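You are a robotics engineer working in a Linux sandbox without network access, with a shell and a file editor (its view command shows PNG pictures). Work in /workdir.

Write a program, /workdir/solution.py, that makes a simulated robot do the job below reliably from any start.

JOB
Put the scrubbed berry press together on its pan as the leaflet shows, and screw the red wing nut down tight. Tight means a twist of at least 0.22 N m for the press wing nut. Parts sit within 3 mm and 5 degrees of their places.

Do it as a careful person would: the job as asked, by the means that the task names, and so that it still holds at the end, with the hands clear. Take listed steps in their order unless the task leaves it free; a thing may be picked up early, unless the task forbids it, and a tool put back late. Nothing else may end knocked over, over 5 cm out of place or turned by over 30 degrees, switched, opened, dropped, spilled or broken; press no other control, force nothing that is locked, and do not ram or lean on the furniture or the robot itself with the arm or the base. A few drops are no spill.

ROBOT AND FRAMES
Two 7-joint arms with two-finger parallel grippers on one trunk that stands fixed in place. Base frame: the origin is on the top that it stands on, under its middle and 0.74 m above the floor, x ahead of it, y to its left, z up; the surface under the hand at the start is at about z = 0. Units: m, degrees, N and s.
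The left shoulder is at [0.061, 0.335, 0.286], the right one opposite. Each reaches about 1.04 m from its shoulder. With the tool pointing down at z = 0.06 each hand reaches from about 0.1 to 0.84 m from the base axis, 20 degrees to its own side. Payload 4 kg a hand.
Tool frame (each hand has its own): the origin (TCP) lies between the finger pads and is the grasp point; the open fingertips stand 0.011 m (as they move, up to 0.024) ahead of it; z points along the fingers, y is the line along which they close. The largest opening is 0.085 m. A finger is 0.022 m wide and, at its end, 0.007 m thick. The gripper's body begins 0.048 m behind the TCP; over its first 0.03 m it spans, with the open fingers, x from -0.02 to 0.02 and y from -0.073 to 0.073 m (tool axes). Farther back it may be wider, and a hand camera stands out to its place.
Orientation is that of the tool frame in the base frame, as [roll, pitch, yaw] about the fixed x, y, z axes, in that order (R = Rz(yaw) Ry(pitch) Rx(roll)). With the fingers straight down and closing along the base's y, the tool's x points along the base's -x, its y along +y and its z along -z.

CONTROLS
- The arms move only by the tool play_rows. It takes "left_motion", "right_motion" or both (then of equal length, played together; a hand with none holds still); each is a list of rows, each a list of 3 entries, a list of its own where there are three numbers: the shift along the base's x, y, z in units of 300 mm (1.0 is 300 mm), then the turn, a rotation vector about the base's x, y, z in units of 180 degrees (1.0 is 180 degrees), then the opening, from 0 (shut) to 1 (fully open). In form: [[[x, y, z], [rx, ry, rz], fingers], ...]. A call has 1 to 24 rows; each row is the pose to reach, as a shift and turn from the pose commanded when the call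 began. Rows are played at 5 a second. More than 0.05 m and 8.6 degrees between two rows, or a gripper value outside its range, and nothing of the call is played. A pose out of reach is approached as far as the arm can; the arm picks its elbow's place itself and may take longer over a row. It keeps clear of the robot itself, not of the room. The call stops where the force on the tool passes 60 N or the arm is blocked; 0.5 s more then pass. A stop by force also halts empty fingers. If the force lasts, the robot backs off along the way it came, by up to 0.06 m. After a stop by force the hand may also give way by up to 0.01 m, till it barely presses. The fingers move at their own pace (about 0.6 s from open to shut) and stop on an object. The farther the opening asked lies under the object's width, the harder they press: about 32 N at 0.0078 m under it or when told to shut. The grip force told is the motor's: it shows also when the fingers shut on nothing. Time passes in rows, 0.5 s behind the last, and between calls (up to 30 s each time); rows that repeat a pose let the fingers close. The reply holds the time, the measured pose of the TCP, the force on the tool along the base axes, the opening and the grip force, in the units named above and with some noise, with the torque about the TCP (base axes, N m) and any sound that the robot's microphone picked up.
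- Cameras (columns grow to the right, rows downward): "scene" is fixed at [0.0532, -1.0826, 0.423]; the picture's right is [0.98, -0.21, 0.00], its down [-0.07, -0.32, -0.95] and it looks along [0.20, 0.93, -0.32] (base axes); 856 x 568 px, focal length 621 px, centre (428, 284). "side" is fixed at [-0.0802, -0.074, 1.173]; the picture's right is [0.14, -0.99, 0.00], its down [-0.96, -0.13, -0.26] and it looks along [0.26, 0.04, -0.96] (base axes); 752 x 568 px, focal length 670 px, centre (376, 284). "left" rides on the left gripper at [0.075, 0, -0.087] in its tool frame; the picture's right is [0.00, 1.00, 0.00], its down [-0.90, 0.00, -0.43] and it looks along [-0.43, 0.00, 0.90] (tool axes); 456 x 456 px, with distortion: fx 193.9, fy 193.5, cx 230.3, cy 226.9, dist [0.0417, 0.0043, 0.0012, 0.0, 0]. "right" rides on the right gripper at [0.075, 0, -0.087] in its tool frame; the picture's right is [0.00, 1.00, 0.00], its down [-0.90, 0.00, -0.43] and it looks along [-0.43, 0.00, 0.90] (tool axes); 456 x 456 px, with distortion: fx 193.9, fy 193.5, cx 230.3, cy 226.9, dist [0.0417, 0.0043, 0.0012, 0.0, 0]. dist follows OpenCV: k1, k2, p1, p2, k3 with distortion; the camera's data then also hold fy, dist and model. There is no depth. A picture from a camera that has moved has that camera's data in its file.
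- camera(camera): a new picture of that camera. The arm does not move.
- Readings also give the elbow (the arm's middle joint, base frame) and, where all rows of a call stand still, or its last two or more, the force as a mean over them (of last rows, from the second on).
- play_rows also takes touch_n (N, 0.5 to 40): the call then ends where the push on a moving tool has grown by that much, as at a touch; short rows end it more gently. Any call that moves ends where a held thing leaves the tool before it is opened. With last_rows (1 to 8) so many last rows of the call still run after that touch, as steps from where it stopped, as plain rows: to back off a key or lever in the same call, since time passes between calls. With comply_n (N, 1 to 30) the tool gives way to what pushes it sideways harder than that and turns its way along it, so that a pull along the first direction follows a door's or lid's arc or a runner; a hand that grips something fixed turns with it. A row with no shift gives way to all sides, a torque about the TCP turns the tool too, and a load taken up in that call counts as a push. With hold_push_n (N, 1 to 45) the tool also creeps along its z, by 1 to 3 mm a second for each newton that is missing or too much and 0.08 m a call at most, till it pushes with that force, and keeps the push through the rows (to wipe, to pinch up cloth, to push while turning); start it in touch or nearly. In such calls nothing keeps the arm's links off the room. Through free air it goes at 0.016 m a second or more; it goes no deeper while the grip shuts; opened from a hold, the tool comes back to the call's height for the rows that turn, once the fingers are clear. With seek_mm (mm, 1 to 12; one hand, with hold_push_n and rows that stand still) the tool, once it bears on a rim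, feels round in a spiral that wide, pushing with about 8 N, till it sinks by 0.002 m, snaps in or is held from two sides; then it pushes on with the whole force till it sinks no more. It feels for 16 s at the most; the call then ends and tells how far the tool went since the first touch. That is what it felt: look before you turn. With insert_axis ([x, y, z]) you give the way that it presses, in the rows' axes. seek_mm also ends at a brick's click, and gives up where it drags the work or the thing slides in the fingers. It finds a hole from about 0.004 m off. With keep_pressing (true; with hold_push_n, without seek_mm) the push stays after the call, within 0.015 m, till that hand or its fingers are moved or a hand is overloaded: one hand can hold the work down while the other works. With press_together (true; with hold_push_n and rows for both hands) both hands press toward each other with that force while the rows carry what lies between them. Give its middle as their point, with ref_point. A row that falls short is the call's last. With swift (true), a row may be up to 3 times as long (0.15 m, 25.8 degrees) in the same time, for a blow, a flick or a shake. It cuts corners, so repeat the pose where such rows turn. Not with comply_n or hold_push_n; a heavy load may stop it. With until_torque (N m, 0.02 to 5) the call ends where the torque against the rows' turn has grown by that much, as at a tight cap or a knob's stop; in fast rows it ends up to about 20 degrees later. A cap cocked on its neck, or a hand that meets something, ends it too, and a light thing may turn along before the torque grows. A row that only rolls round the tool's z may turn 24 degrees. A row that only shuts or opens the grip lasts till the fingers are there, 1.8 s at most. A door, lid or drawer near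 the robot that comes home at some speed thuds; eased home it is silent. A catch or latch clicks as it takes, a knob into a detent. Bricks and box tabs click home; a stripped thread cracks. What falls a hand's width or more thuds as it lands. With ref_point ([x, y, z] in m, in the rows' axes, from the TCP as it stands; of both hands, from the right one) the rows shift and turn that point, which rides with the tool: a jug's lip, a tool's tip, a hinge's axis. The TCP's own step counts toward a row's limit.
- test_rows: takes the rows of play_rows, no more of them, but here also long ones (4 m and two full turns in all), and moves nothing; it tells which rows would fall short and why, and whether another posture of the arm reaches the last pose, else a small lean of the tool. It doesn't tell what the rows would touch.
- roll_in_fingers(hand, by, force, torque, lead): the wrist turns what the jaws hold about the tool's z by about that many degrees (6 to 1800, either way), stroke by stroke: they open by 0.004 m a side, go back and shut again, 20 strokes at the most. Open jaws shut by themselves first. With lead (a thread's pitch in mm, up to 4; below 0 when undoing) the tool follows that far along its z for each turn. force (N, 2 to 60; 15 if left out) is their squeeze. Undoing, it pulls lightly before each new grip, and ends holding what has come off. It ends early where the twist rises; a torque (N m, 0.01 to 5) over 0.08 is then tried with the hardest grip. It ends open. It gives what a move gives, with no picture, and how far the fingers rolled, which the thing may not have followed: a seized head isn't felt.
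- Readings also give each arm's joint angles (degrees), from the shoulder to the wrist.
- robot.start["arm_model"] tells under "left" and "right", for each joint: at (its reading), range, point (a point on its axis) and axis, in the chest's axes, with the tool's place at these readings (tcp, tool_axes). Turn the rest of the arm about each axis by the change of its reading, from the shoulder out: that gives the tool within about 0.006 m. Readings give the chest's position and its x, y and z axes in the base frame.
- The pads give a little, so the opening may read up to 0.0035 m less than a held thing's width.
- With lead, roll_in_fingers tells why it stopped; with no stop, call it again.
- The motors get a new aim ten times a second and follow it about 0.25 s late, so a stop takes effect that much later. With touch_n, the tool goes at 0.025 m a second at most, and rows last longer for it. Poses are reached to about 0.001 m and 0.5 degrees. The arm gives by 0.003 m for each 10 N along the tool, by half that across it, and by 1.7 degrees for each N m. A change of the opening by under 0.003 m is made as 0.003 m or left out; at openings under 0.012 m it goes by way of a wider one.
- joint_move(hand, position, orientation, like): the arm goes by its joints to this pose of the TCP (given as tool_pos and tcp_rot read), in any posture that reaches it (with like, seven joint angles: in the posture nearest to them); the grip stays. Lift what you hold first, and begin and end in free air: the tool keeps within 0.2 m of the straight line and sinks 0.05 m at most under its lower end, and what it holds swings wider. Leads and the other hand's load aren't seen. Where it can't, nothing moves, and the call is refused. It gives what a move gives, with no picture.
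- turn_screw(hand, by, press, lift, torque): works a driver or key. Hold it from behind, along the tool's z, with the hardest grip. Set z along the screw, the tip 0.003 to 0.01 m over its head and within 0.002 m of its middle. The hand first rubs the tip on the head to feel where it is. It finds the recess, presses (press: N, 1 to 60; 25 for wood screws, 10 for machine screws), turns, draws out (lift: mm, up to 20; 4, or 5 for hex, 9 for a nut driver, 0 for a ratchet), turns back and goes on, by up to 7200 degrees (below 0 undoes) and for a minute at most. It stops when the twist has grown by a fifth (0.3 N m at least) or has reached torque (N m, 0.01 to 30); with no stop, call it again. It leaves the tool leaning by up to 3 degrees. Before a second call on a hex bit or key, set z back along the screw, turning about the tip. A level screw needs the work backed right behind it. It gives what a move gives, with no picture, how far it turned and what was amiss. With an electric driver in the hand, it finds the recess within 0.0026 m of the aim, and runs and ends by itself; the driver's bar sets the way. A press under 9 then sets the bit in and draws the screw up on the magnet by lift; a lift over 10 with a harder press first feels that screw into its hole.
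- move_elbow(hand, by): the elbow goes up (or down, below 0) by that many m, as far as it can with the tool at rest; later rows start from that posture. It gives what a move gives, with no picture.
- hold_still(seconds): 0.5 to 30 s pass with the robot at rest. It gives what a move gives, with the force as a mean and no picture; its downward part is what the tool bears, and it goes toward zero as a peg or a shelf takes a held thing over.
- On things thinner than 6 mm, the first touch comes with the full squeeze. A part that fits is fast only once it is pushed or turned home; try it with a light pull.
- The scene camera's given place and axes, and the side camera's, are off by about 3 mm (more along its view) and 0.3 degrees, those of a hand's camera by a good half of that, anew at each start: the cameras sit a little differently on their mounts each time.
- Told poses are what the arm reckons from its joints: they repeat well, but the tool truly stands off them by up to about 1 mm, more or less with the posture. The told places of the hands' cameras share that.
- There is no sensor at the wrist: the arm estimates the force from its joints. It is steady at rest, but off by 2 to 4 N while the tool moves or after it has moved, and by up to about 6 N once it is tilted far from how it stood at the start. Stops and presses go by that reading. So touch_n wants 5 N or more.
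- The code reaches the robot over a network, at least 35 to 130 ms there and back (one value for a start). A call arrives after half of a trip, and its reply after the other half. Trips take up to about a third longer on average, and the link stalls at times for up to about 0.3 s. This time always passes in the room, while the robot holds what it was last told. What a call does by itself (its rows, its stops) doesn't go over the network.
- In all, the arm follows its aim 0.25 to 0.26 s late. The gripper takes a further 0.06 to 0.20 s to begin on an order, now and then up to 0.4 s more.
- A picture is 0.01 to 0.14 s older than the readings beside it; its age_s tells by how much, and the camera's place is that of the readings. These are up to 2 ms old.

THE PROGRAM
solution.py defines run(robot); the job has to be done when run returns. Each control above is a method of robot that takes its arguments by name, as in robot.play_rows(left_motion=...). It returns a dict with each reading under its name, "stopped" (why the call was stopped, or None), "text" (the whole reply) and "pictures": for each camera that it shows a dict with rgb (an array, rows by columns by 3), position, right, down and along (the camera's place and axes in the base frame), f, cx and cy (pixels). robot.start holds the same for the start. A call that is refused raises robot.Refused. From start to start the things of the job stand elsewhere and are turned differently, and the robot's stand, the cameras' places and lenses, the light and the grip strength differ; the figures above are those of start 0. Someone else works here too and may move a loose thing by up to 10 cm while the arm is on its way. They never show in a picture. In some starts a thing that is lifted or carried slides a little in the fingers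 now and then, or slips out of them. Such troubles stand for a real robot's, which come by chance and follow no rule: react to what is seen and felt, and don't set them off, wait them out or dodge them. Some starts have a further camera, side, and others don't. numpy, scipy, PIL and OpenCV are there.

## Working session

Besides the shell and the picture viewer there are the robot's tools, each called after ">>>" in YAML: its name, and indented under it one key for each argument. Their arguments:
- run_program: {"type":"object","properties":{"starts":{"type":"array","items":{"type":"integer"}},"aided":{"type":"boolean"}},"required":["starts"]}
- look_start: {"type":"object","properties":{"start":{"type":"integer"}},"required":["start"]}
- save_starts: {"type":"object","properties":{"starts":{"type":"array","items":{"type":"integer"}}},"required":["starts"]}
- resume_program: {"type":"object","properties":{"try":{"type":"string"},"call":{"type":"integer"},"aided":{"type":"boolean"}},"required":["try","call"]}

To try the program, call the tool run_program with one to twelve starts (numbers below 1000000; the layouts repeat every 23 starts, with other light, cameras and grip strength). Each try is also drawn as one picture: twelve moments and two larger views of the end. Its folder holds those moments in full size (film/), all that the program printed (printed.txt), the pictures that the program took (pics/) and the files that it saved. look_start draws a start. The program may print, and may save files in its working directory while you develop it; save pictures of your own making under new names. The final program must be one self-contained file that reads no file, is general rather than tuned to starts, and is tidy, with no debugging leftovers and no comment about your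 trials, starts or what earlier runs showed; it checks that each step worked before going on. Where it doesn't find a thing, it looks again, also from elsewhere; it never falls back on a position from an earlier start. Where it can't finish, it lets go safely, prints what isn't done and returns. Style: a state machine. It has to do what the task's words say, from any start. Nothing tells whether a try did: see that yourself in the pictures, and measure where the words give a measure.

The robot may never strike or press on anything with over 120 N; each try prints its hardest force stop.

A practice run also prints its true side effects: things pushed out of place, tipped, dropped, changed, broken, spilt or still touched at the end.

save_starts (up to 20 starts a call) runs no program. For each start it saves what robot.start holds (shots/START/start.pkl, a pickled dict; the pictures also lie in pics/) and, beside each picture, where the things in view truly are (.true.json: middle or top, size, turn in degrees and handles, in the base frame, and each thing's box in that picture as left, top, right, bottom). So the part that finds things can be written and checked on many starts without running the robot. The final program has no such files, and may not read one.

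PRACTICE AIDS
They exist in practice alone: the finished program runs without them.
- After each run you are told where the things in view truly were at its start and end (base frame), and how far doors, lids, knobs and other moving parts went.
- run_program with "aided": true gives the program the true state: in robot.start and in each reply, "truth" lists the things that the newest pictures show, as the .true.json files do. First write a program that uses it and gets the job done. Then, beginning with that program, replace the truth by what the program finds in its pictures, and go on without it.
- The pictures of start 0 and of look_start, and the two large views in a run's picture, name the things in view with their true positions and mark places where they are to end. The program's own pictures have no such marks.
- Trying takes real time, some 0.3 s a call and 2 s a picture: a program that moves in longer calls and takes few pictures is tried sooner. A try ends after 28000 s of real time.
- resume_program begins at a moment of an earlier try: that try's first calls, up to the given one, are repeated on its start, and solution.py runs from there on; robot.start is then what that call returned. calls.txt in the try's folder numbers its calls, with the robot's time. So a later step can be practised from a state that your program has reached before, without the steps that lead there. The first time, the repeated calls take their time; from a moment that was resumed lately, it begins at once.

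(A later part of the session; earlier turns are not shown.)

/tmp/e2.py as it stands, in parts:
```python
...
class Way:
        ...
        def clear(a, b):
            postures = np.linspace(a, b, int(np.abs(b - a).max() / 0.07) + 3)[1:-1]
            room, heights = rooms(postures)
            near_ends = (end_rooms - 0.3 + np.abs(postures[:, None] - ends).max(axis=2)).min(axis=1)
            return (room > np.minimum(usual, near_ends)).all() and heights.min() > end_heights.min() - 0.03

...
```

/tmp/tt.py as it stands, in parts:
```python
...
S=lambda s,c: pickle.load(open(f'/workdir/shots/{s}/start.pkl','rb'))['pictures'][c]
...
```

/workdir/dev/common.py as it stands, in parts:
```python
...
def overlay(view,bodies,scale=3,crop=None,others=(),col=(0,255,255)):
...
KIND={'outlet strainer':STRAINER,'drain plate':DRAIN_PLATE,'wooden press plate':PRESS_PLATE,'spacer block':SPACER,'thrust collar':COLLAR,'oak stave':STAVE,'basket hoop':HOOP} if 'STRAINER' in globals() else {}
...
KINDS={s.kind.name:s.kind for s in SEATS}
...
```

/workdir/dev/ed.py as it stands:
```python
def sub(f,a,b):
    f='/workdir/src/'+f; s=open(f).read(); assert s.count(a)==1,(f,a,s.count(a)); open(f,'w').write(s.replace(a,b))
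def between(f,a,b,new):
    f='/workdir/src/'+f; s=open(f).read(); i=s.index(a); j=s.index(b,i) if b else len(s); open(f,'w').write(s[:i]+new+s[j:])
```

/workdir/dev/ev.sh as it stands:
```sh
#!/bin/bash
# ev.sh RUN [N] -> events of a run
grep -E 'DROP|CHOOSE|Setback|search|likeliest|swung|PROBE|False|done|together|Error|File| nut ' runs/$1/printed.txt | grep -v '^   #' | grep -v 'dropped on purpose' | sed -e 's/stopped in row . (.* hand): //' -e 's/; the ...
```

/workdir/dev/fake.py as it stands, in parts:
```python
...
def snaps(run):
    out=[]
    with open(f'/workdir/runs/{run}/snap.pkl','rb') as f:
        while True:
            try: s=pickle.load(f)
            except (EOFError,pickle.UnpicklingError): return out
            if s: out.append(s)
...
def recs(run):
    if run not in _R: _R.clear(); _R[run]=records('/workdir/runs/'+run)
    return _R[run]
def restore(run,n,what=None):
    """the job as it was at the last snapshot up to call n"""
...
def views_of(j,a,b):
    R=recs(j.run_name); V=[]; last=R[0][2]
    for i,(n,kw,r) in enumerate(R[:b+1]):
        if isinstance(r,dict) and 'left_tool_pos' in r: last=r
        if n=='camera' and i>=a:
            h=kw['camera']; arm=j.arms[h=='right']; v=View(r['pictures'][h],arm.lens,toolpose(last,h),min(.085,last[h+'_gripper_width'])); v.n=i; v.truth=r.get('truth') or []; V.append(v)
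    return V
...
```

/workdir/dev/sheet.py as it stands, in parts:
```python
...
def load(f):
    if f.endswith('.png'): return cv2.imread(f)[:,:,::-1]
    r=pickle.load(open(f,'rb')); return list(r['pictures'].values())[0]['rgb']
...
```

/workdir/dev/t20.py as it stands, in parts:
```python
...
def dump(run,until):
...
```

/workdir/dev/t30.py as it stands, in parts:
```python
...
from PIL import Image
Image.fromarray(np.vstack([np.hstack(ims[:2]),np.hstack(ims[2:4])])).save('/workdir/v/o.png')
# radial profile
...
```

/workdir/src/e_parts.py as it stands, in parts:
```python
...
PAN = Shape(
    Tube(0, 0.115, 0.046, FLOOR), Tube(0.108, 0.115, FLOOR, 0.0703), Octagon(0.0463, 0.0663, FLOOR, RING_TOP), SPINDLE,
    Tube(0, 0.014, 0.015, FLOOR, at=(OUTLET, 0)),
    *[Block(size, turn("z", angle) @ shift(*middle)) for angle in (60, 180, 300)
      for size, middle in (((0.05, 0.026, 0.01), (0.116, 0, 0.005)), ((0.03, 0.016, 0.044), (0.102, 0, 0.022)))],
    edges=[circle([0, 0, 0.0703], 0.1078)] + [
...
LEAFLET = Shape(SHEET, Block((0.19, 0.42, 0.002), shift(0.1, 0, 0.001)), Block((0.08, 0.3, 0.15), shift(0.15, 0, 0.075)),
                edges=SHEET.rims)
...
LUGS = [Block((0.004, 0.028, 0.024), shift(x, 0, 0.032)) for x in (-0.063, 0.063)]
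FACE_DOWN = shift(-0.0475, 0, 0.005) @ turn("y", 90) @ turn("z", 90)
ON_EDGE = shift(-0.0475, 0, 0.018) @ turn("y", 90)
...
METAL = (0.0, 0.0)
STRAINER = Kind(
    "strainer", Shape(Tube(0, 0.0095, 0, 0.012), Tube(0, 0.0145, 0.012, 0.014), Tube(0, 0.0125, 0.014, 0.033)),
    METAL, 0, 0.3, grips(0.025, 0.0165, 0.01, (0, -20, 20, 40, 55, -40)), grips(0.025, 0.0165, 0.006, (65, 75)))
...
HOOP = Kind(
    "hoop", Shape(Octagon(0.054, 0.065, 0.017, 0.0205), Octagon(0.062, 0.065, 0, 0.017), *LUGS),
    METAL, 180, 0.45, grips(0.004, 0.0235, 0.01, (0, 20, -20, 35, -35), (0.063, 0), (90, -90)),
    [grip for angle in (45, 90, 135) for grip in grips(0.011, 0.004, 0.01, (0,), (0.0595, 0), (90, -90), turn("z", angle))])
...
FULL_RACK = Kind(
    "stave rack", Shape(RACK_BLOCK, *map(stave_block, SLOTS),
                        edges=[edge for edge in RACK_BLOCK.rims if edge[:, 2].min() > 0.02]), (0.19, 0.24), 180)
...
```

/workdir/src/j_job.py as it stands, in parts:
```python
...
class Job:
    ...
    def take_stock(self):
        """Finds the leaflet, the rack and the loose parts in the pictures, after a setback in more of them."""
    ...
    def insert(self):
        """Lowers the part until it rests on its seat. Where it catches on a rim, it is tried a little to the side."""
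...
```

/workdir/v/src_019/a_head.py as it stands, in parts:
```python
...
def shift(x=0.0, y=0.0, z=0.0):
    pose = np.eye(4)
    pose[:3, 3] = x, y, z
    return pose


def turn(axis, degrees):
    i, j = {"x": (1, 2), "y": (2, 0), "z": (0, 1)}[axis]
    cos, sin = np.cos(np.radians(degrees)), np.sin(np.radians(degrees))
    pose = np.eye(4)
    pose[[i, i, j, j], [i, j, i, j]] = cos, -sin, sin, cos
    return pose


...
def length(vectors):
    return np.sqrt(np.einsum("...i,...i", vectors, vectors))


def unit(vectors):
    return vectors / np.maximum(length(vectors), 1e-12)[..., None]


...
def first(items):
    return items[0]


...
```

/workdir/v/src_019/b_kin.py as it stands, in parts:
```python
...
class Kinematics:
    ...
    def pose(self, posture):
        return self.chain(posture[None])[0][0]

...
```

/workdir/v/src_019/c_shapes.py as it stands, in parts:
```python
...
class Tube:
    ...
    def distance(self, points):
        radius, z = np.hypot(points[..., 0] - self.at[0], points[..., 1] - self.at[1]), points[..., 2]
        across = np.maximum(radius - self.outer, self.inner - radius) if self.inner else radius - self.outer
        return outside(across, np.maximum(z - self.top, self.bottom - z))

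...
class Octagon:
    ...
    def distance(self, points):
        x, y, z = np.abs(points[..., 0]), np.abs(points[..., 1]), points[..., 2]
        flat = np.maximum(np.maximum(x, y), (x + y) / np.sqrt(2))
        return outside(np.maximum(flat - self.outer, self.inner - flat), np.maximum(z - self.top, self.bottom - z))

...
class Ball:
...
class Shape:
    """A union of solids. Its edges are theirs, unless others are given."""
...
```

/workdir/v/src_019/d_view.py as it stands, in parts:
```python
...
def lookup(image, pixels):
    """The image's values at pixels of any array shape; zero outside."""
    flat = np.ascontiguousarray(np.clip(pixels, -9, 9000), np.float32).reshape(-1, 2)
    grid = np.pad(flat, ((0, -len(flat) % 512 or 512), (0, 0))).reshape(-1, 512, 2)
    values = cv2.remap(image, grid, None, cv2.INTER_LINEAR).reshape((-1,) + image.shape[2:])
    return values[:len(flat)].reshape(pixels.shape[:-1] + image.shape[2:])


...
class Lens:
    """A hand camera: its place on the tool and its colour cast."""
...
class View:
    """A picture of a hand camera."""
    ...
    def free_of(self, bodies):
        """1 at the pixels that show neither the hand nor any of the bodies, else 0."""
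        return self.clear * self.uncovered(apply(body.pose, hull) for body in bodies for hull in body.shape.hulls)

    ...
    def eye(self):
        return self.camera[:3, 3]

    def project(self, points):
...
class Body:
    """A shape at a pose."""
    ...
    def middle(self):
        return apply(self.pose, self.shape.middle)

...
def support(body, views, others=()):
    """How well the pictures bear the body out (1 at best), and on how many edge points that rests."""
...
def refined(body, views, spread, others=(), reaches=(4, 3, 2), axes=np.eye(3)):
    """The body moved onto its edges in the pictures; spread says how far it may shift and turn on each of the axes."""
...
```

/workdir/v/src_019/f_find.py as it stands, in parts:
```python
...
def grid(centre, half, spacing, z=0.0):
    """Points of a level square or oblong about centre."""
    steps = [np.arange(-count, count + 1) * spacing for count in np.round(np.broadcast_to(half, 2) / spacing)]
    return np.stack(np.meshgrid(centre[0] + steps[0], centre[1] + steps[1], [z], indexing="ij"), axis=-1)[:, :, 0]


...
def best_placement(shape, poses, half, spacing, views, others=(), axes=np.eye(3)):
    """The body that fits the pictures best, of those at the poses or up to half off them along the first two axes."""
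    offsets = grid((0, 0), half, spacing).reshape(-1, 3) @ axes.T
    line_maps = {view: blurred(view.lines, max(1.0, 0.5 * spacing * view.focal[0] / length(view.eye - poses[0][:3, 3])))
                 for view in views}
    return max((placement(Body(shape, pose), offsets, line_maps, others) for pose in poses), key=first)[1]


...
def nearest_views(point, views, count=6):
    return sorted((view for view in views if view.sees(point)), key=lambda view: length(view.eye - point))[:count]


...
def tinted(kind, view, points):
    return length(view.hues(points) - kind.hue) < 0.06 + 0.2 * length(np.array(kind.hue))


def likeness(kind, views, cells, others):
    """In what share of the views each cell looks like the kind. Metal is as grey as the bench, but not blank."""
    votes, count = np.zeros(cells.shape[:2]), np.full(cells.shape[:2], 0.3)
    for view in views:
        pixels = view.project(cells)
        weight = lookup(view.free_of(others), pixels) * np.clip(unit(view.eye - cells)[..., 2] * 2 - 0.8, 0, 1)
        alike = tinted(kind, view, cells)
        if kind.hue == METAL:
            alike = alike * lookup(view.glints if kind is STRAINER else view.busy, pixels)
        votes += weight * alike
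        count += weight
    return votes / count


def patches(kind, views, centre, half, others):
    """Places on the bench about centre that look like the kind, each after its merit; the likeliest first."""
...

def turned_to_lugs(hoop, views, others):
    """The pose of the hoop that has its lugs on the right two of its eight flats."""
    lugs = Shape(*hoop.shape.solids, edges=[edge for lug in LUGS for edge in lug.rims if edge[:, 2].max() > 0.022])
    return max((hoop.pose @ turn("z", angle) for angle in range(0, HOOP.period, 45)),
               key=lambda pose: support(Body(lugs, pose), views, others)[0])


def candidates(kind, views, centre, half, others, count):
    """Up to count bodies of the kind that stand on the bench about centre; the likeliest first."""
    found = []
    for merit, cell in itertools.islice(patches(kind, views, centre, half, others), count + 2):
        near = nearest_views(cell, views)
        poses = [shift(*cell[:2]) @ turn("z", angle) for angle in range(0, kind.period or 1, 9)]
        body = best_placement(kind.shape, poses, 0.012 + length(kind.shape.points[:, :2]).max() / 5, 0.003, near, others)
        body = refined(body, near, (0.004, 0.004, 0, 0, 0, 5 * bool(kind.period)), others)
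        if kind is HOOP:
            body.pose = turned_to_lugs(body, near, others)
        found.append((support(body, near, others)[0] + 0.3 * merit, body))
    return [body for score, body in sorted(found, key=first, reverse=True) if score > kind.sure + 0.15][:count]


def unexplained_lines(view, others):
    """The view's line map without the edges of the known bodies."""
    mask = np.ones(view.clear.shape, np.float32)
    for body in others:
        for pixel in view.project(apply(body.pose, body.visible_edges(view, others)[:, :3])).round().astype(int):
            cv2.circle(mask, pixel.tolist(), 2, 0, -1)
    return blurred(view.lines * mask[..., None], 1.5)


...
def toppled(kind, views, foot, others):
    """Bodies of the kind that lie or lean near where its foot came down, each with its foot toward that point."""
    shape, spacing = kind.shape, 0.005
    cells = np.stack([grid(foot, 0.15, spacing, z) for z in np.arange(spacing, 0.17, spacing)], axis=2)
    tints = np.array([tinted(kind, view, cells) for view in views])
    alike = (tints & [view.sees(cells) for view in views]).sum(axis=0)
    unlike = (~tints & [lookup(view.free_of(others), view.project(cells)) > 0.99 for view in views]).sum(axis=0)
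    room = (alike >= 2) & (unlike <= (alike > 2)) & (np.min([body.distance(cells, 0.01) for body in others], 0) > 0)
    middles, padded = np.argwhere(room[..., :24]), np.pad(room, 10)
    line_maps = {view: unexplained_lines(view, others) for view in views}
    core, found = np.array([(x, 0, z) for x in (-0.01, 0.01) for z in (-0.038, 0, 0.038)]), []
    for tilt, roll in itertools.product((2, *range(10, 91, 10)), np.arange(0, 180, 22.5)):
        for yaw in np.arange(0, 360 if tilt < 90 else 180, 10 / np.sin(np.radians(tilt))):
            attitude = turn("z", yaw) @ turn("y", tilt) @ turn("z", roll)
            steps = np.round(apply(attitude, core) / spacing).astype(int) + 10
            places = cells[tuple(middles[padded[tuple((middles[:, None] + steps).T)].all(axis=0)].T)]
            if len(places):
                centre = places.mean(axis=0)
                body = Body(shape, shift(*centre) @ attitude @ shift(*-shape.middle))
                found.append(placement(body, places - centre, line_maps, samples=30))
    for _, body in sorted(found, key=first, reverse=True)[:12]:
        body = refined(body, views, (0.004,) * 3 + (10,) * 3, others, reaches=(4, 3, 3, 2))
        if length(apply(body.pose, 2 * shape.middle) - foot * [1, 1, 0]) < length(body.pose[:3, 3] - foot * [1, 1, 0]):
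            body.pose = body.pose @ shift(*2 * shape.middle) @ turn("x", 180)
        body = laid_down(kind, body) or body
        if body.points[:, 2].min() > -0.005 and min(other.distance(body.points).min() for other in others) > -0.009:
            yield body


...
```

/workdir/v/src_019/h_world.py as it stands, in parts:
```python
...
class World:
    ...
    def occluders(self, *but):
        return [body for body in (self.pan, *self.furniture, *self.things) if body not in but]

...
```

```bash
cd /workdir; for s in 0 3 5 8 11 14 17 20; do echo == $s; dev/ev.sh 020_start$s 40 | grep -v "CHOOSE\|^@[0-9]* likeliest" | cut -c1-130| head -12; done
```

```text
== 0
@37 found wing nut [[0.498, -0.398]]
@49 DROP 0.065 [-1.2, 1.3, -0.0, -1.3, -0.3, -0.5]
likeliest truth [([0.096, -0.201, 0.014], 96, 157.0)]
Setback in search: the strainer was not found
likeliest truth [([0.096, -0.201, 0.014], 96, 157.0)]
Setback in search: the strainer was not found
likeliest truth [([0.096, -0.201, 0.014], 96, 157.0)]
Setback in search: the strainer was not found
Not done. Not in place: 1 x strainer.
== 3
@38 found wing nut [[0.549, -0.391]]
@48 DROP 0.045 [2.0, 1.8, 0.0, 2.6, 4.4, 0.2]
likeliest truth [([0.452, -0.316, 0.014], 96, 58.0)]
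Setback in search: the strainer was not found
likeliest truth [([0.452, -0.316, 0.014], 96, 58.0)]
Setback in search: the arm took another posture
likeliest truth [([0.452, -0.316, 0.014], 96, 58.0)]
@112 search strainer [24.1, -352.7, 16.5] tilt 0
Not done. Not in place: 1 x strainer.
== 5
@39 found wing nut [[0.509, -0.31]]
@49 DROP 0.035 [-5.1, 0.1, 0.0, 2.8, -0.4, -0.2]
likeliest truth [([0.47, 0.038, 0.014], 96, -16.0)]
Setback in search: the strainer was not found
likeliest truth [([0.47, 0.038, 0.014], 96, -16.0)]
Setback in search: the strainer was not found
likeliest truth [([0.47, 0.038, 0.014], 96, -16.0)]
Setback in search: the strainer was not found
Not done. Not in place: 1 x strainer.
== 8
@38 found wing nut [[0.364, -0.169]]
Setback in approach: the hand met something on its way to the strainer
likeliest truth [([0.201, -0.152, 0.018], 0, 162.0)]
@55 search strainer [383.9, -148.4, 16.5] tilt 0
Setback in choose: no grip on the strainer
likeliest truth [([0.201, -0.152, 0.018], 0, 162.0)]
@64 search strainer [386.2, -148.3, 16.5] tilt 0
Not done. Not in place: 1 x strainer.
== 11
@42 found wing nut [[0.494, -0.35]]
@54 DROP 0.045 [-3.3, 1.4, -0.0, -2.4, 0.8, -1.7]
likeliest truth [([0.428, -0.175, 0.014], 96, 146.0)]
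Setback in search: the strainer was not found
likeliest truth [([0.428, -0.175, 0.014], 96, 146.0)]
Setback in search: the strainer was not found
likeliest truth [([0.428, -0.175, 0.014], 96, 146.0)]
Setback in search: the strainer was not found
Not done. Not in place: 1 x strainer.
== 14
@37 found wing nut [[0.385, -0.124]]
@47 DROP 0.095 [0.1, -1.3, -0.0, 6.2, -0.1, 0.1]
likeliest truth [([0.341, -0.305, 0.014], 96, -18.0)]
@59 search strainer [350.1, -289.6, 16.5] tilt 0 err [9.1, 15.4, 2.5] tilt 96
Setback in grasp: the held thing left the tool
likeliest truth [([0.343, -0.309, 0.014], 96, -16.0)]
Setback in search: the strainer was not found
likeliest truth [([0.343, -0.309, 0.014], 96, -16.0)]
Setback in search: the strainer was not found
Not done. Not in place: 1 x strainer.
== 17
@40 found wing nut [[0.553, -0.077]]
@49 DROP 0.045 [-0.6, -1.0, 0.0, -1.9, 1.1, 2.1]
likeliest truth [([0.155, 0.142, 0.014], 96, 153.0)]
Setback in search: the strainer was not found
likeliest truth [([0.155, 0.142, 0.014], 96, 153.0)]
Setback in search: the strainer was not found
likeliest truth [([0.155, 0.142, 0.014], 96, 153.0)]
Setback in search: the strainer was not found
Not done. Not in place: 1 x strainer.
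== 20
@38 found wing nut [[0.571, -0.014]]
@47 DROP 0.095 [-1.8, 2.8, -0.0, 4.7, 8.0, 0.6]
likeliest truth [([0.285, -0.105, 0.014], 96, -37.0)]
Setback in search: the strainer was not found
likeliest truth [([0.285, -0.105, 0.014], 96, -37.0)]
Setback in search: the strainer was not found
likeliest truth [([0.285, -0.105, 0.014], 96, -37.0)]
Setback in search: the strainer was not found
Not done. Not in place: 1 x strainer.
```

```bash
cd /workdir; grep -v '^   #' runs/020_start8/printed.txt | grep . | head -30 | cut -c1-160; cat > dev/t33.py <<'E'
from fake import *
from PIL import Image
run=sys.argv[1]; j=restore(run,int(sys.argv[2]),'choose'); w=j.world; V=views_of(j,1,int(sys.argv[2]))
p=[p for p in j.parts if p.kind is STRAINER][0]; others=w.occluders(p)
ims=[]
for merit,cell in itertools.islice(patches(STRAINER,V,w.pan.pose[:3,3]+[0.04,0,0],(0.4,0.6),others),5):
    near=nearest_views(cell,V)
    b=best_placement(STRAINER.shape,[shift(*cell[:2])],0.015,0.003,near,others); b=refined(b,near,(0.004,0.004,0,0,0,0),others)
    print(round(merit,2),b.pose[:2,3],support(b,near,others))
    ims.append(np.hstack([overlay(v,[b],4,64,others) for v in near[:5]]+[np.zeros((256,256,3),np.uint8)]*(5-len(near[:5]))))
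Image.fromarray(np.vstack(ims)).save('/workdir/v/o.png')
E
cd dev; python3 t33.py 020_start8 38
```

```text
@38 found stave rack [[0.204, 0.222]]
@38 found press plate [[0.351, -0.44]]
@38 found wing nut [[0.364, -0.169]]
@38 found collar [[0.409, -0.287]]
@38 found spacer [[0.519, -0.235], [0.47, -0.11], [0.428, 0.068]]
@38 found hoop [[0.434, 0.349]]
@38 found drain plate [[0.162, -0.048]]
@38 found strainer [[0.36, -0.164]]
@38 CHOOSE strainer ASIDE right grip 1 course 0.002 tilt 0 to tilt 0 cost 2.4 [359.6, -163.9] cpu 32
@41 sight strainer True [0.58, 35.0] [-0.6, -5.0]
@43 sight strainer True [0.59, 44.0] [-0.5, -2.8]
Setback in approach: the hand met something on its way to the strainer
@55 found strainer [[0.384, -0.148]]
@55 likeliest [(0.74, 141, 0), (0.17, 140, 0)]
likeliest truth [([0.201, -0.152, 0.018], 0, 162.0)]
@55 search strainer [383.9, -148.4, 16.5] tilt 0
Setback in choose: no grip on the strainer
@64 found strainer [[0.382, -0.149]]
@64 likeliest [(0.75, 137, 0), (0.72, 135, 0)]
likeliest truth [([0.201, -0.152, 0.018], 0, 162.0)]
@64 search strainer [386.2, -148.3, 16.5] tilt 0
Not done. Not in place: 1 x strainer.
cpu 37.843014391
0.74 [ 0.2015 -0.153 ] (np.float64(0.5219296366256077), 236)
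0.43 [ 0.3596 -0.1639] (np.float64(0.6311254328178602), 186)
0.36 [ 0.756  -0.4211] (np.float64(0.39766647137460526), 22)
0.35 [ 0.0286 -0.6016] (np.float64(0.1834730822207063), 48)
0.34 [0.4295 0.0445] (np.float64(0.25100615945271665), 123)
```

View /workdir/v/o.png

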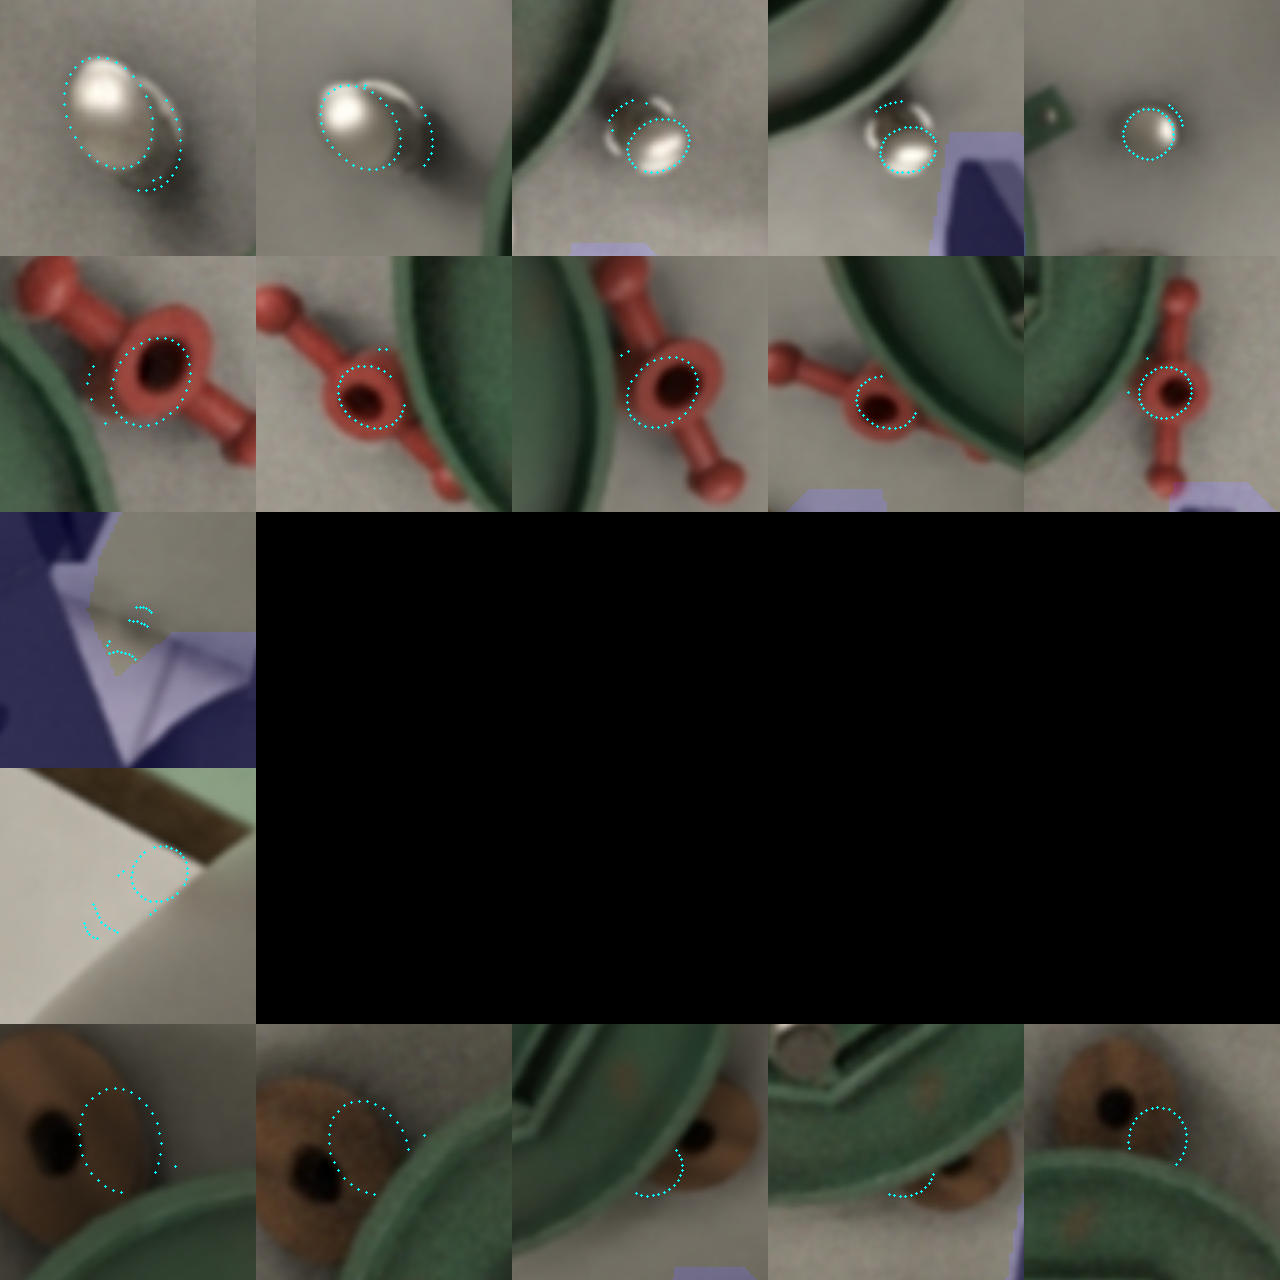

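```bash
cd /workdir/dev; cat > t34.py <<'E'
from fake import *
from PIL import Image
D=[]
for s in (0,3,5,11,14,17,20):
    run=f'020_start{s}'; S=[x for x in snaps(run) if x['what']=='search']; R=recs(run)
    for a,b in zip(S,S[1:]+[dict(n=len(R)-1)]):
        j=restore(run,a['n'],'search'); V=views_of(j,a['n'],b['n'])
        T=[t for v in V for t in v.truth if 'strainer' in t['name']]
        raw=[]
        for v in V:
            n,kw,r=R[v.n]; raw.append((r['pictures'][kw['camera']],v.lens.mount,v.lens.cast,v.tool,0.085,v.n))
        D.append(dict(run=run,n=a['n'],raw=raw,true=T[0] if T else None,foot=j.task.foot,others=[(b.shape is PAN and 'pan' or b is j.rack and 'rack' or b.shape is LEAFLET and 'leaf' or getattr(b,'kind',None) and b.kind.name,b.pose) for b in j.world.occluders(j.task.part)]))
pickle.dump(D,open('/workdir/v/lying_strainer.pkl','wb'))
print([(d['run'],d['n'],len(d['raw'])) for d in D]); print(D[0]['true'])
rows=[]
for d in D:
    if d['run'] in [x[0] for x in rows]: continue
    V=[View(p,Lens(m,c),t,o) for p,m,c,t,o,_ in d['raw'][:4]]
    b=Body(Shape(Ball((0,0,0),0.001)),shift(*d['true']['centre']))
    rows.append((d['run'],np.hstack([overlay(v,[b],5,50) for v in V]+[np.zeros((250,250,3),np.uint8)]*(4-len(V)))))
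Image.fromarray(np.vstack([r for _,r in rows[:6]])).save('/workdir/v/o.png')
E
python3 t34.py
```

```text
[('020_start0', 51, 12), ('020_start0', 81, 13), ('020_start0', 112, 5), ('020_start3', 50, 12), ('020_start3', 79, 4), ('020_start3', 97, 4), ('020_start5', 51, 12), ('020_start5', 80, 13), ('020_start5', 111, 5), ('020_start11', 56, 12), ('020_start11', 87, 12), ('020_start11', 115, 5), ('020_start14', 49, 7), ('020_start14', 71, 12), ('020_start14', 101, 13), ('020_start17', 51, 12), ('020_start17', 79, 13), ('020_start17', 109, 5), ('020_start20', 49, 12), ('020_start20', 78, 12), ('020_start20', 111, 4)]
{'name': 'outlet strainer', 'centre': [0.096, -0.201, 0.014], 'size': [0.029, 0.029, 0.036], 'yaw': 157.0, 'tilt': 96, 'foot_top_z': [-0.008, 0.036]}
```

View /workdir/v/o.png

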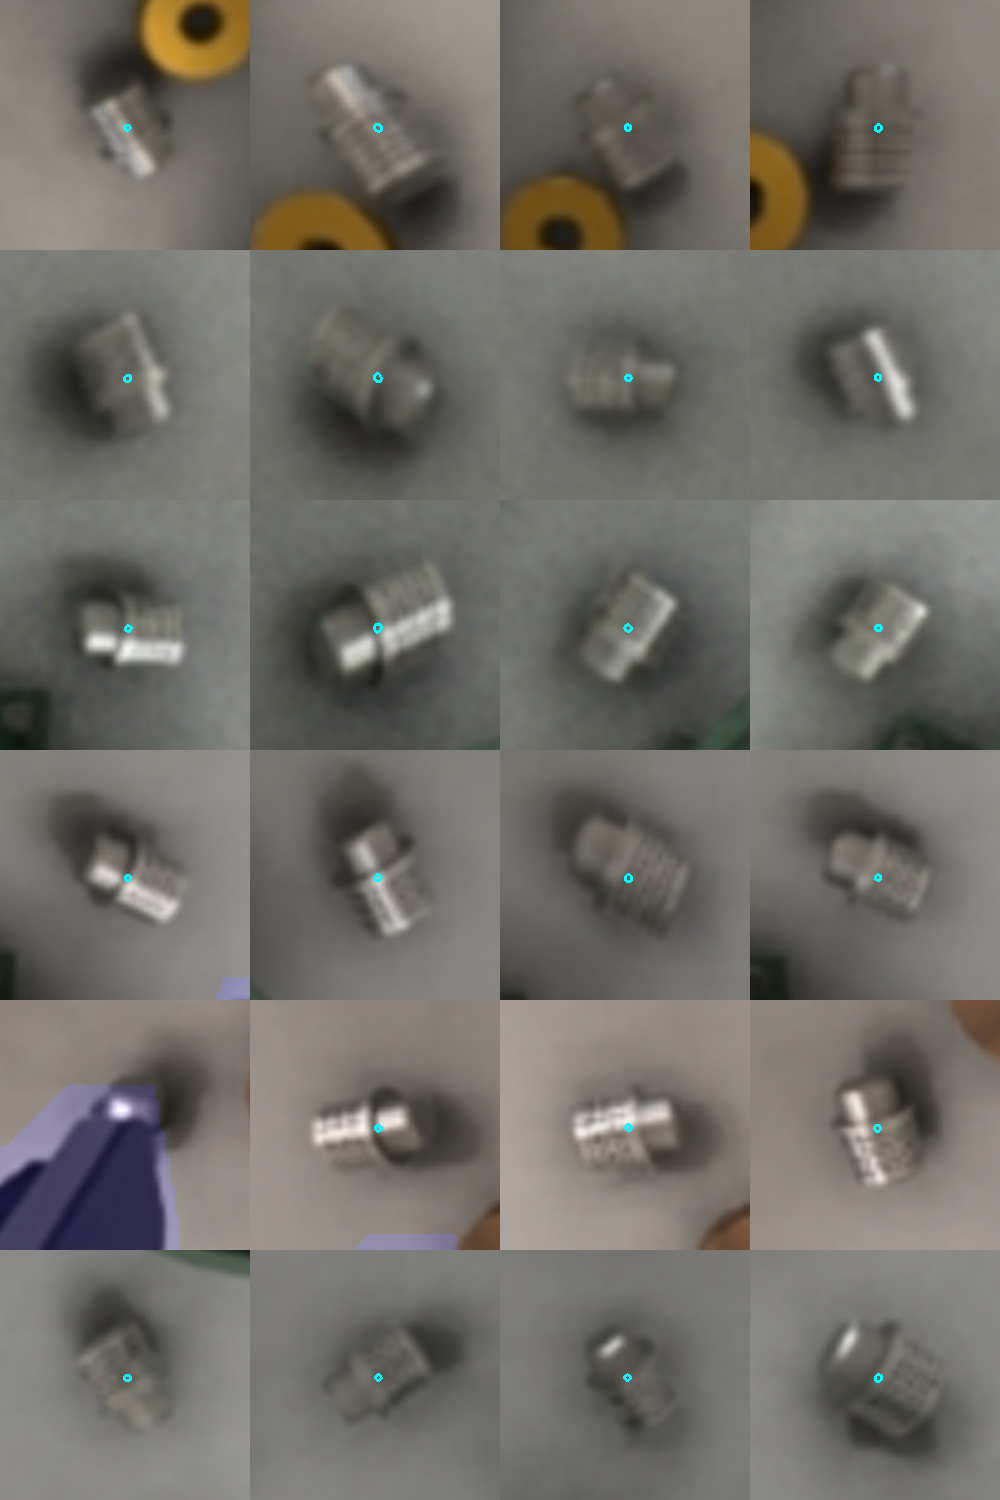

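```bash
cd /workdir; python3 - <<'E'
import sys; sys.path.insert(0,'dev')
from ed import *
between('f_find.py','def likeness(','def turned_to_lugs(','''def likeness(kind, views, cells, others, glinting):
    """In what share of the views each cell looks like the kind. Metal is as grey as the bench, but not blank."""
    votes, count = np.zeros(cells.shape[:2]), np.full(cells.shape[:2], 0.3)
    for view in views:
        pixels = view.project(cells)
        weight = lookup(view.free_of(others), pixels) * np.clip(unit(view.eye - cells)[..., 2] * 2 - 0.8, 0, 1)
        alike = tinted(kind, view, cells)
        if kind.hue == METAL:
            alike = alike * lookup(view.glints if glinting else view.busy, pixels)
        votes += weight * alike
        count += weight
    return votes / count


def patches(kind, views, centre, half, others, rest=STANDING):
    """Places on the bench about centre that look like the kind in the pose rest, each after its merit; the best first.

    A standing strainer is known by the glint on its top.
    """
    body, spacing, glinting = Body(kind.shape, rest), 0.004, kind is STRAINER and rest is STANDING
    cells = grid(centre, half, spacing, 0.034 if glinting else min(body.middle[2], 0.02))
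    radius = length(body.points[:, :2]).max()
    inside = length(grid((0, 0), 1.5 * radius + 0.008, spacing)) < radius
    kernel = inside / inside.sum() - 0.5 * ~inside / (~inside).sum()
    match = cv2.filter2D(likeness(kind, views, cells, others, glinting), -1, kernel, borderType=cv2.BORDER_CONSTANT)
    while match.max() > 0.03:
        cell = cells[np.unravel_index(match.argmax(), match.shape)]
        yield match.max(), cell
        match[length(cells - cell) < 1.3 * radius + 0.01] = 0


def tinted_share(kind, body, views, others):
    points = body.middle + 0.7 * (body.points - body.middle)
    shown = np.array([lookup(view.free_of(others), view.project(points)) for view in views])
    return (shown * [tinted(kind, view, points) for view in views]).sum() / (shown.sum() + 1)


def overlap(body, others):
    """How deep the body lies in any of the others."""
    return -min(other.distance(body.points, 0.01).min() for other in others)


''')
between('f_find.py','def candidates(','def unexplained_lines(','''def candidates(kind, views, centre, half, others, count, rest=STANDING):
    """Up to count bodies of the kind that have the pose rest on the bench about centre; the likeliest first."""
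    found, period = [], kind.period if rest is STANDING else 360
    for merit, cell in itertools.islice(patches(kind, views, centre, half, others, rest), count + 3):
        near = nearest_views(cell, views)
        poses = [shift(*cell[:2]) @ turn("z", angle) @ rest for angle in range(0, period or 1, 9)]
        body = best_placement(kind.shape, poses, 0.012 + length(kind.shape.points[:, :2]).max() / 5, 0.003, near, others)
        body = refined(body, near, (0.004, 0.004, 0, 0, 0, 5 * bool(period)), others)
        if kind is HOOP:
            body.pose = turned_to_lugs(body, near, others)
        DEBUG.append((kind.name, merit, support(body, near, others), overlap(body, others), tinted_share(kind, body, near, others), body))
        if overlap(body, others) < 0.007 and tinted_share(kind, body, near, others) > 0.3:
            found.append((support(body, near, others)[0] + 0.3 * merit, body))
    return [body for score, body in sorted(found, key=first, reverse=True) if score > kind.sure + 0.15][:count]
DEBUG = []

''')
sub('f_find.py','''min(other.distance(body.points).min() for other in others) > -0.009:''','''overlap(body, others) < 0.009:''')
sub('e_parts.py','''FACE_DOWN = shift''','''STANDING = np.eye(4)
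ON_ITS_SIDE = shift(0, 0, 0.0139) @ turn("y", 96) @ shift(z=-0.0165)
FACE_DOWN = shift''')
E
cat > dev/t35.py <<'E'
"""surveys: margins of the finder"""
from fake import *
runs=sorted(r.split('/')[-1] for p in sys.argv[2:] for r in glob.glob('/workdir/runs/'+p) if os.path.exists(r+'/snap.pkl'))[int(sys.argv[1])::2]
for run in runs:
    n=snaps(run)[0]['n']; j=restore(run,n,'choose'); w=j.world; V=views_of(j,1,n); s=int(run.split('start')[1])%23
    tr=json.load(open(f'/workdir/shots/{s}/pics/000_left.true.json'))['things']
    old={k:[p.middle for p in j.parts if p.kind is k] for k in KINDS.values()}; old[FULL_RACK]=[j.rack.middle]
    for k in KINDS.values():
        T=[np.array(t['centre']) for t in tr if KIND[t['name']] is k]
        if T: old[k]=T
    j.views=V; j.setbacks=0; DEBUG.clear()
    try: j.take_stock()
    except Setback as e: print(run,e)
    out=[]
    for name,merit,sup,ov,ts,b in DEBUG:
        k=KINDS.get(name,FULL_RACK); ok=min(length((b.middle-c)[:2]) for c in old[k])<0.006
        out.append((run,name,ok,merit,sup[0],sup[1],ov,ts,b.middle))
    pickle.dump(out,open(f'/workdir/v/margins_{run}.pkl','wb'))
E
cd dev; rm -f ../v/margins_*; time (timeout 570 python3 t35.py 0 '017_*' '018_*' '019_*' '020_*' & timeout 570 python3 t35.py 1 '017_*' '018_*' '019_*' '020_*'; wait)
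cat > t36.py <<'E'
import pickle,glob,numpy as np
A=[x for f in glob.glob('/workdir/v/margins_*.pkl') for x in pickle.load(open(f,'rb'))]
print(len({a[0] for a in A}),'surveys')
for name in dict.fromkeys(a[1] for a in A):
    T=[a for a in A if a[1]==name and a[2]]; F=[a for a in A if a[1]==name and not a[2]]
    sc=lambda a:a[4]+0.3*a[3]
    print(name,'true',len(T),'score low',sorted(round(float(sc(a)),2) for a in T)[:4],'overlap max',round(1e3*max(a[6] for a in T),1),'tint low',sorted(round(float(a[7]),2) for a in T)[:3],'count low',sorted(a[5] for a in T)[:2])
    for a in sorted(F,key=sc)[::-1][:5]: print('     false',a[0],round(sc(a),2),'n',a[5],'ov',round(a[6]*1e3),'tint',round(a[7],2),a[8][:2].round(2))
E
python3 t36.py
```

```text
34 surveys
stave rack true 34 score low [0.9, 0.93, 0.93, 0.93] overlap max 1.1 tint low [0.71, 0.75, 0.78] count low [467, 467]
     false 020_start11 0.47 n 509 ov 23 tint 0.01 [0.06 0.04]
     false 018_start11 0.46 n 509 ov 24 tint 0.01 [0.06 0.04]
     false 017_start11 0.45 n 510 ov 23 tint 0.01 [0.06 0.04]
     false 019_start31 0.45 n 290 ov 6 tint 0.21 [ 0.41 -0.  ]
     false 019_start19 0.41 n 500 ov -7 tint 0.0 [0.41 0.41]
press plate true 34 score low [1.06, 1.07, 1.07, 1.08] overlap max -10.0 tint low [0.8, 0.81, 0.81] count low [519, 522]
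     false 018_start4 0.58 n 1357 ov -10 tint 0.52 [0.1  0.07]
     false 019_start25 0.57 n 1312 ov -10 tint 0.54 [0.14 0.03]
     false 017_start4 0.57 n 1360 ov -10 tint 0.51 [0.1  0.07]
     false 018_start19 0.57 n 1182 ov -10 tint 0.58 [0.13 0.17]
     false 019_start19 0.57 n 1183 ov -10 tint 0.62 [0.13 0.17]
wing nut true 34 score low [0.7, 0.72, 0.72, 0.72] overlap max -10.0 tint low [0.57, 0.8, 0.8] count low [417, 466]
collar true 34 score low [1.02, 1.03, 1.03, 1.05] overlap max -10.0 tint low [0.63, 0.64, 0.64] count low [203, 205]
spacer true 102 score low [0.98, 1.01, 1.01, 1.01] overlap max -10.0 tint low [0.53, 0.53, 0.59] count low [358, 360]
     false 019_start20 0.37 n 719 ov -11 tint 0.55 [ 0.29 -0.01]
     false 019_start24 0.36 n 704 ov -39 tint 0.66 [ 0.48 -0.34]
     false 019_start21 0.36 n 578 ov -24 tint 0.64 [ 0.21 -0.4 ]
     false 018_start15 0.35 n 668 ov -20 tint 0.67 [ 0.46 -0.27]
     false 017_start15 0.35 n 677 ov -20 tint 0.69 [ 0.46 -0.27]
hoop true 34 score low [0.88, 0.88, 0.88, 0.88] overlap max -10.0 tint low [0.96, 0.97, 0.97] count low [925, 976]
     false 019_start22 0.34 n 2250 ov -2 tint 1.0 [ 0.16 -0.26]
     false 018_start3 0.32 n 1581 ov -9 tint 1.0 [ 0.13 -0.03]
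     false 017_start11 0.31 n 1723 ov 0 tint 1.0 [ 0.16 -0.29]
     false 017_start3 0.31 n 1660 ov -10 tint 1.0 [ 0.13 -0.02]
     false 020_start11 0.31 n 1716 ov 0 tint 1.0 [ 0.16 -0.29]
drain plate true 34 score low [0.75, 0.81, 0.82, 0.82] overlap max -10.0 tint low [0.48, 0.63, 0.69] count low [441, 532]
     false 018_start10 0.42 n 474 ov 11 tint 1.0 [ 0.1 -0.3]
     false 017_start10 0.4 n 482 ov 10 tint 1.0 [ 0.1 -0.3]
     false 019_start22 0.39 n 496 ov 11 tint 0.99 [ 0.1  -0.31]
     false 017_start3 0.37 n 473 ov 10 tint 1.0 [ 0.1  -0.31]
     false 017_start9 0.36 n 408 ov 8 tint 1.0 [ 0.09 -0.29]
strainer true 34 score low [0.56, 0.59, 0.6, 0.63] overlap max -8.2 tint low [0.87, 0.88, 0.88] count low [218, 218]
     false 019_start19 0.72 n 84 ov -13 tint 0.88 [0.22 0.09]
     false 018_start19 0.68 n 81 ov -13 tint 0.88 [0.22 0.09]
     false 019_start31 0.6 n 59 ov 2 tint 0.0 [ 0.36 -0.14]
     false 020_start11 0.6 n 110 ov 4 tint 0.0 [ 0.32 -0.25]
     false 017_start3 0.59 n 124 ov 4 tint 0.0 [ 0.2  -0.15]
real	9m30.021s
user	18m43.864s
sys	0m2.442s
```

```bash
cd /workdir/dev; cat >> t36.py <<'E'
print()
for run in sorted({a[0] for a in A}):
    S=[a for a in A if a[0]==run and a[1]=='strainer' and a[6]<0.007 and a[7]>0.3]
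    f=lambda L:[(round(float(a[3]),2),round(float(a[4]),2),a[5]) for a in sorted(L,key=sc)[::-1][:2]]
    if max(map(sc,[a for a in S if not a[2]]),default=0)>0.33: print(run,'true',f([a for a in S if a[2]]),'false',f([a for a in S if not a[2]]),[a[8][:2].round(2) for a in sorted(S,key=sc)[::-1] if not a[2]][:1])
E
python3 t36.py | sed -n '/^$/,$p'; python3 t33.py 019_start19 38
```

```text
018_start10 true [(0.73, 0.5, 238)] false [(0.55, 0.19, 191), (0.33, 0.13, 236)] [array([ 0.43, -0.16])]
018_start19 true [(0.66, 0.51, 218)] false [(0.33, 0.58, 81), (0.46, 0.29, 222)] [array([0.22, 0.09])]
019_start19 true [(0.67, 0.43, 218)] false [(0.34, 0.61, 84), (0.46, 0.31, 222)] [array([0.22, 0.09])]
019_start21 true [(0.74, 0.64, 224)] false [(0.32, 0.24, 214), (0.24, 0.06, 228)] [array([ 0.18, -0.06])]
019_start31 true [(0.65, 0.57, 231)] false [(0.41, 0.27, 104), (0.37, 0.18, 47)] [array([ 0.4 , -0.13])]
019_start35 true [(0.72, 0.56, 235)] false [(0.41, 0.24, 43), (0.48, 0.12, 213)] [array([ 0.76, -0.43])]
019_start36 true [(0.62, 0.48, 285)] false [(0.45, 0.37, 128)] [array([ 0.32, -0.06])]
0.67 [0.1965 0.0768] (np.float64(0.434600449272962), 218)
0.46 [0.4008 0.0436] (np.float64(0.3095773397062823), 222)
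0.35 [0.3731 0.0399] (np.float64(0.2084335714281707), 191)
0.34 [0.2151 0.0913] (np.float64(0.6145900065823322), 84)
0.29 [ 0.0261 -0.4186] (np.float64(0.1746300887463503), 40)
```

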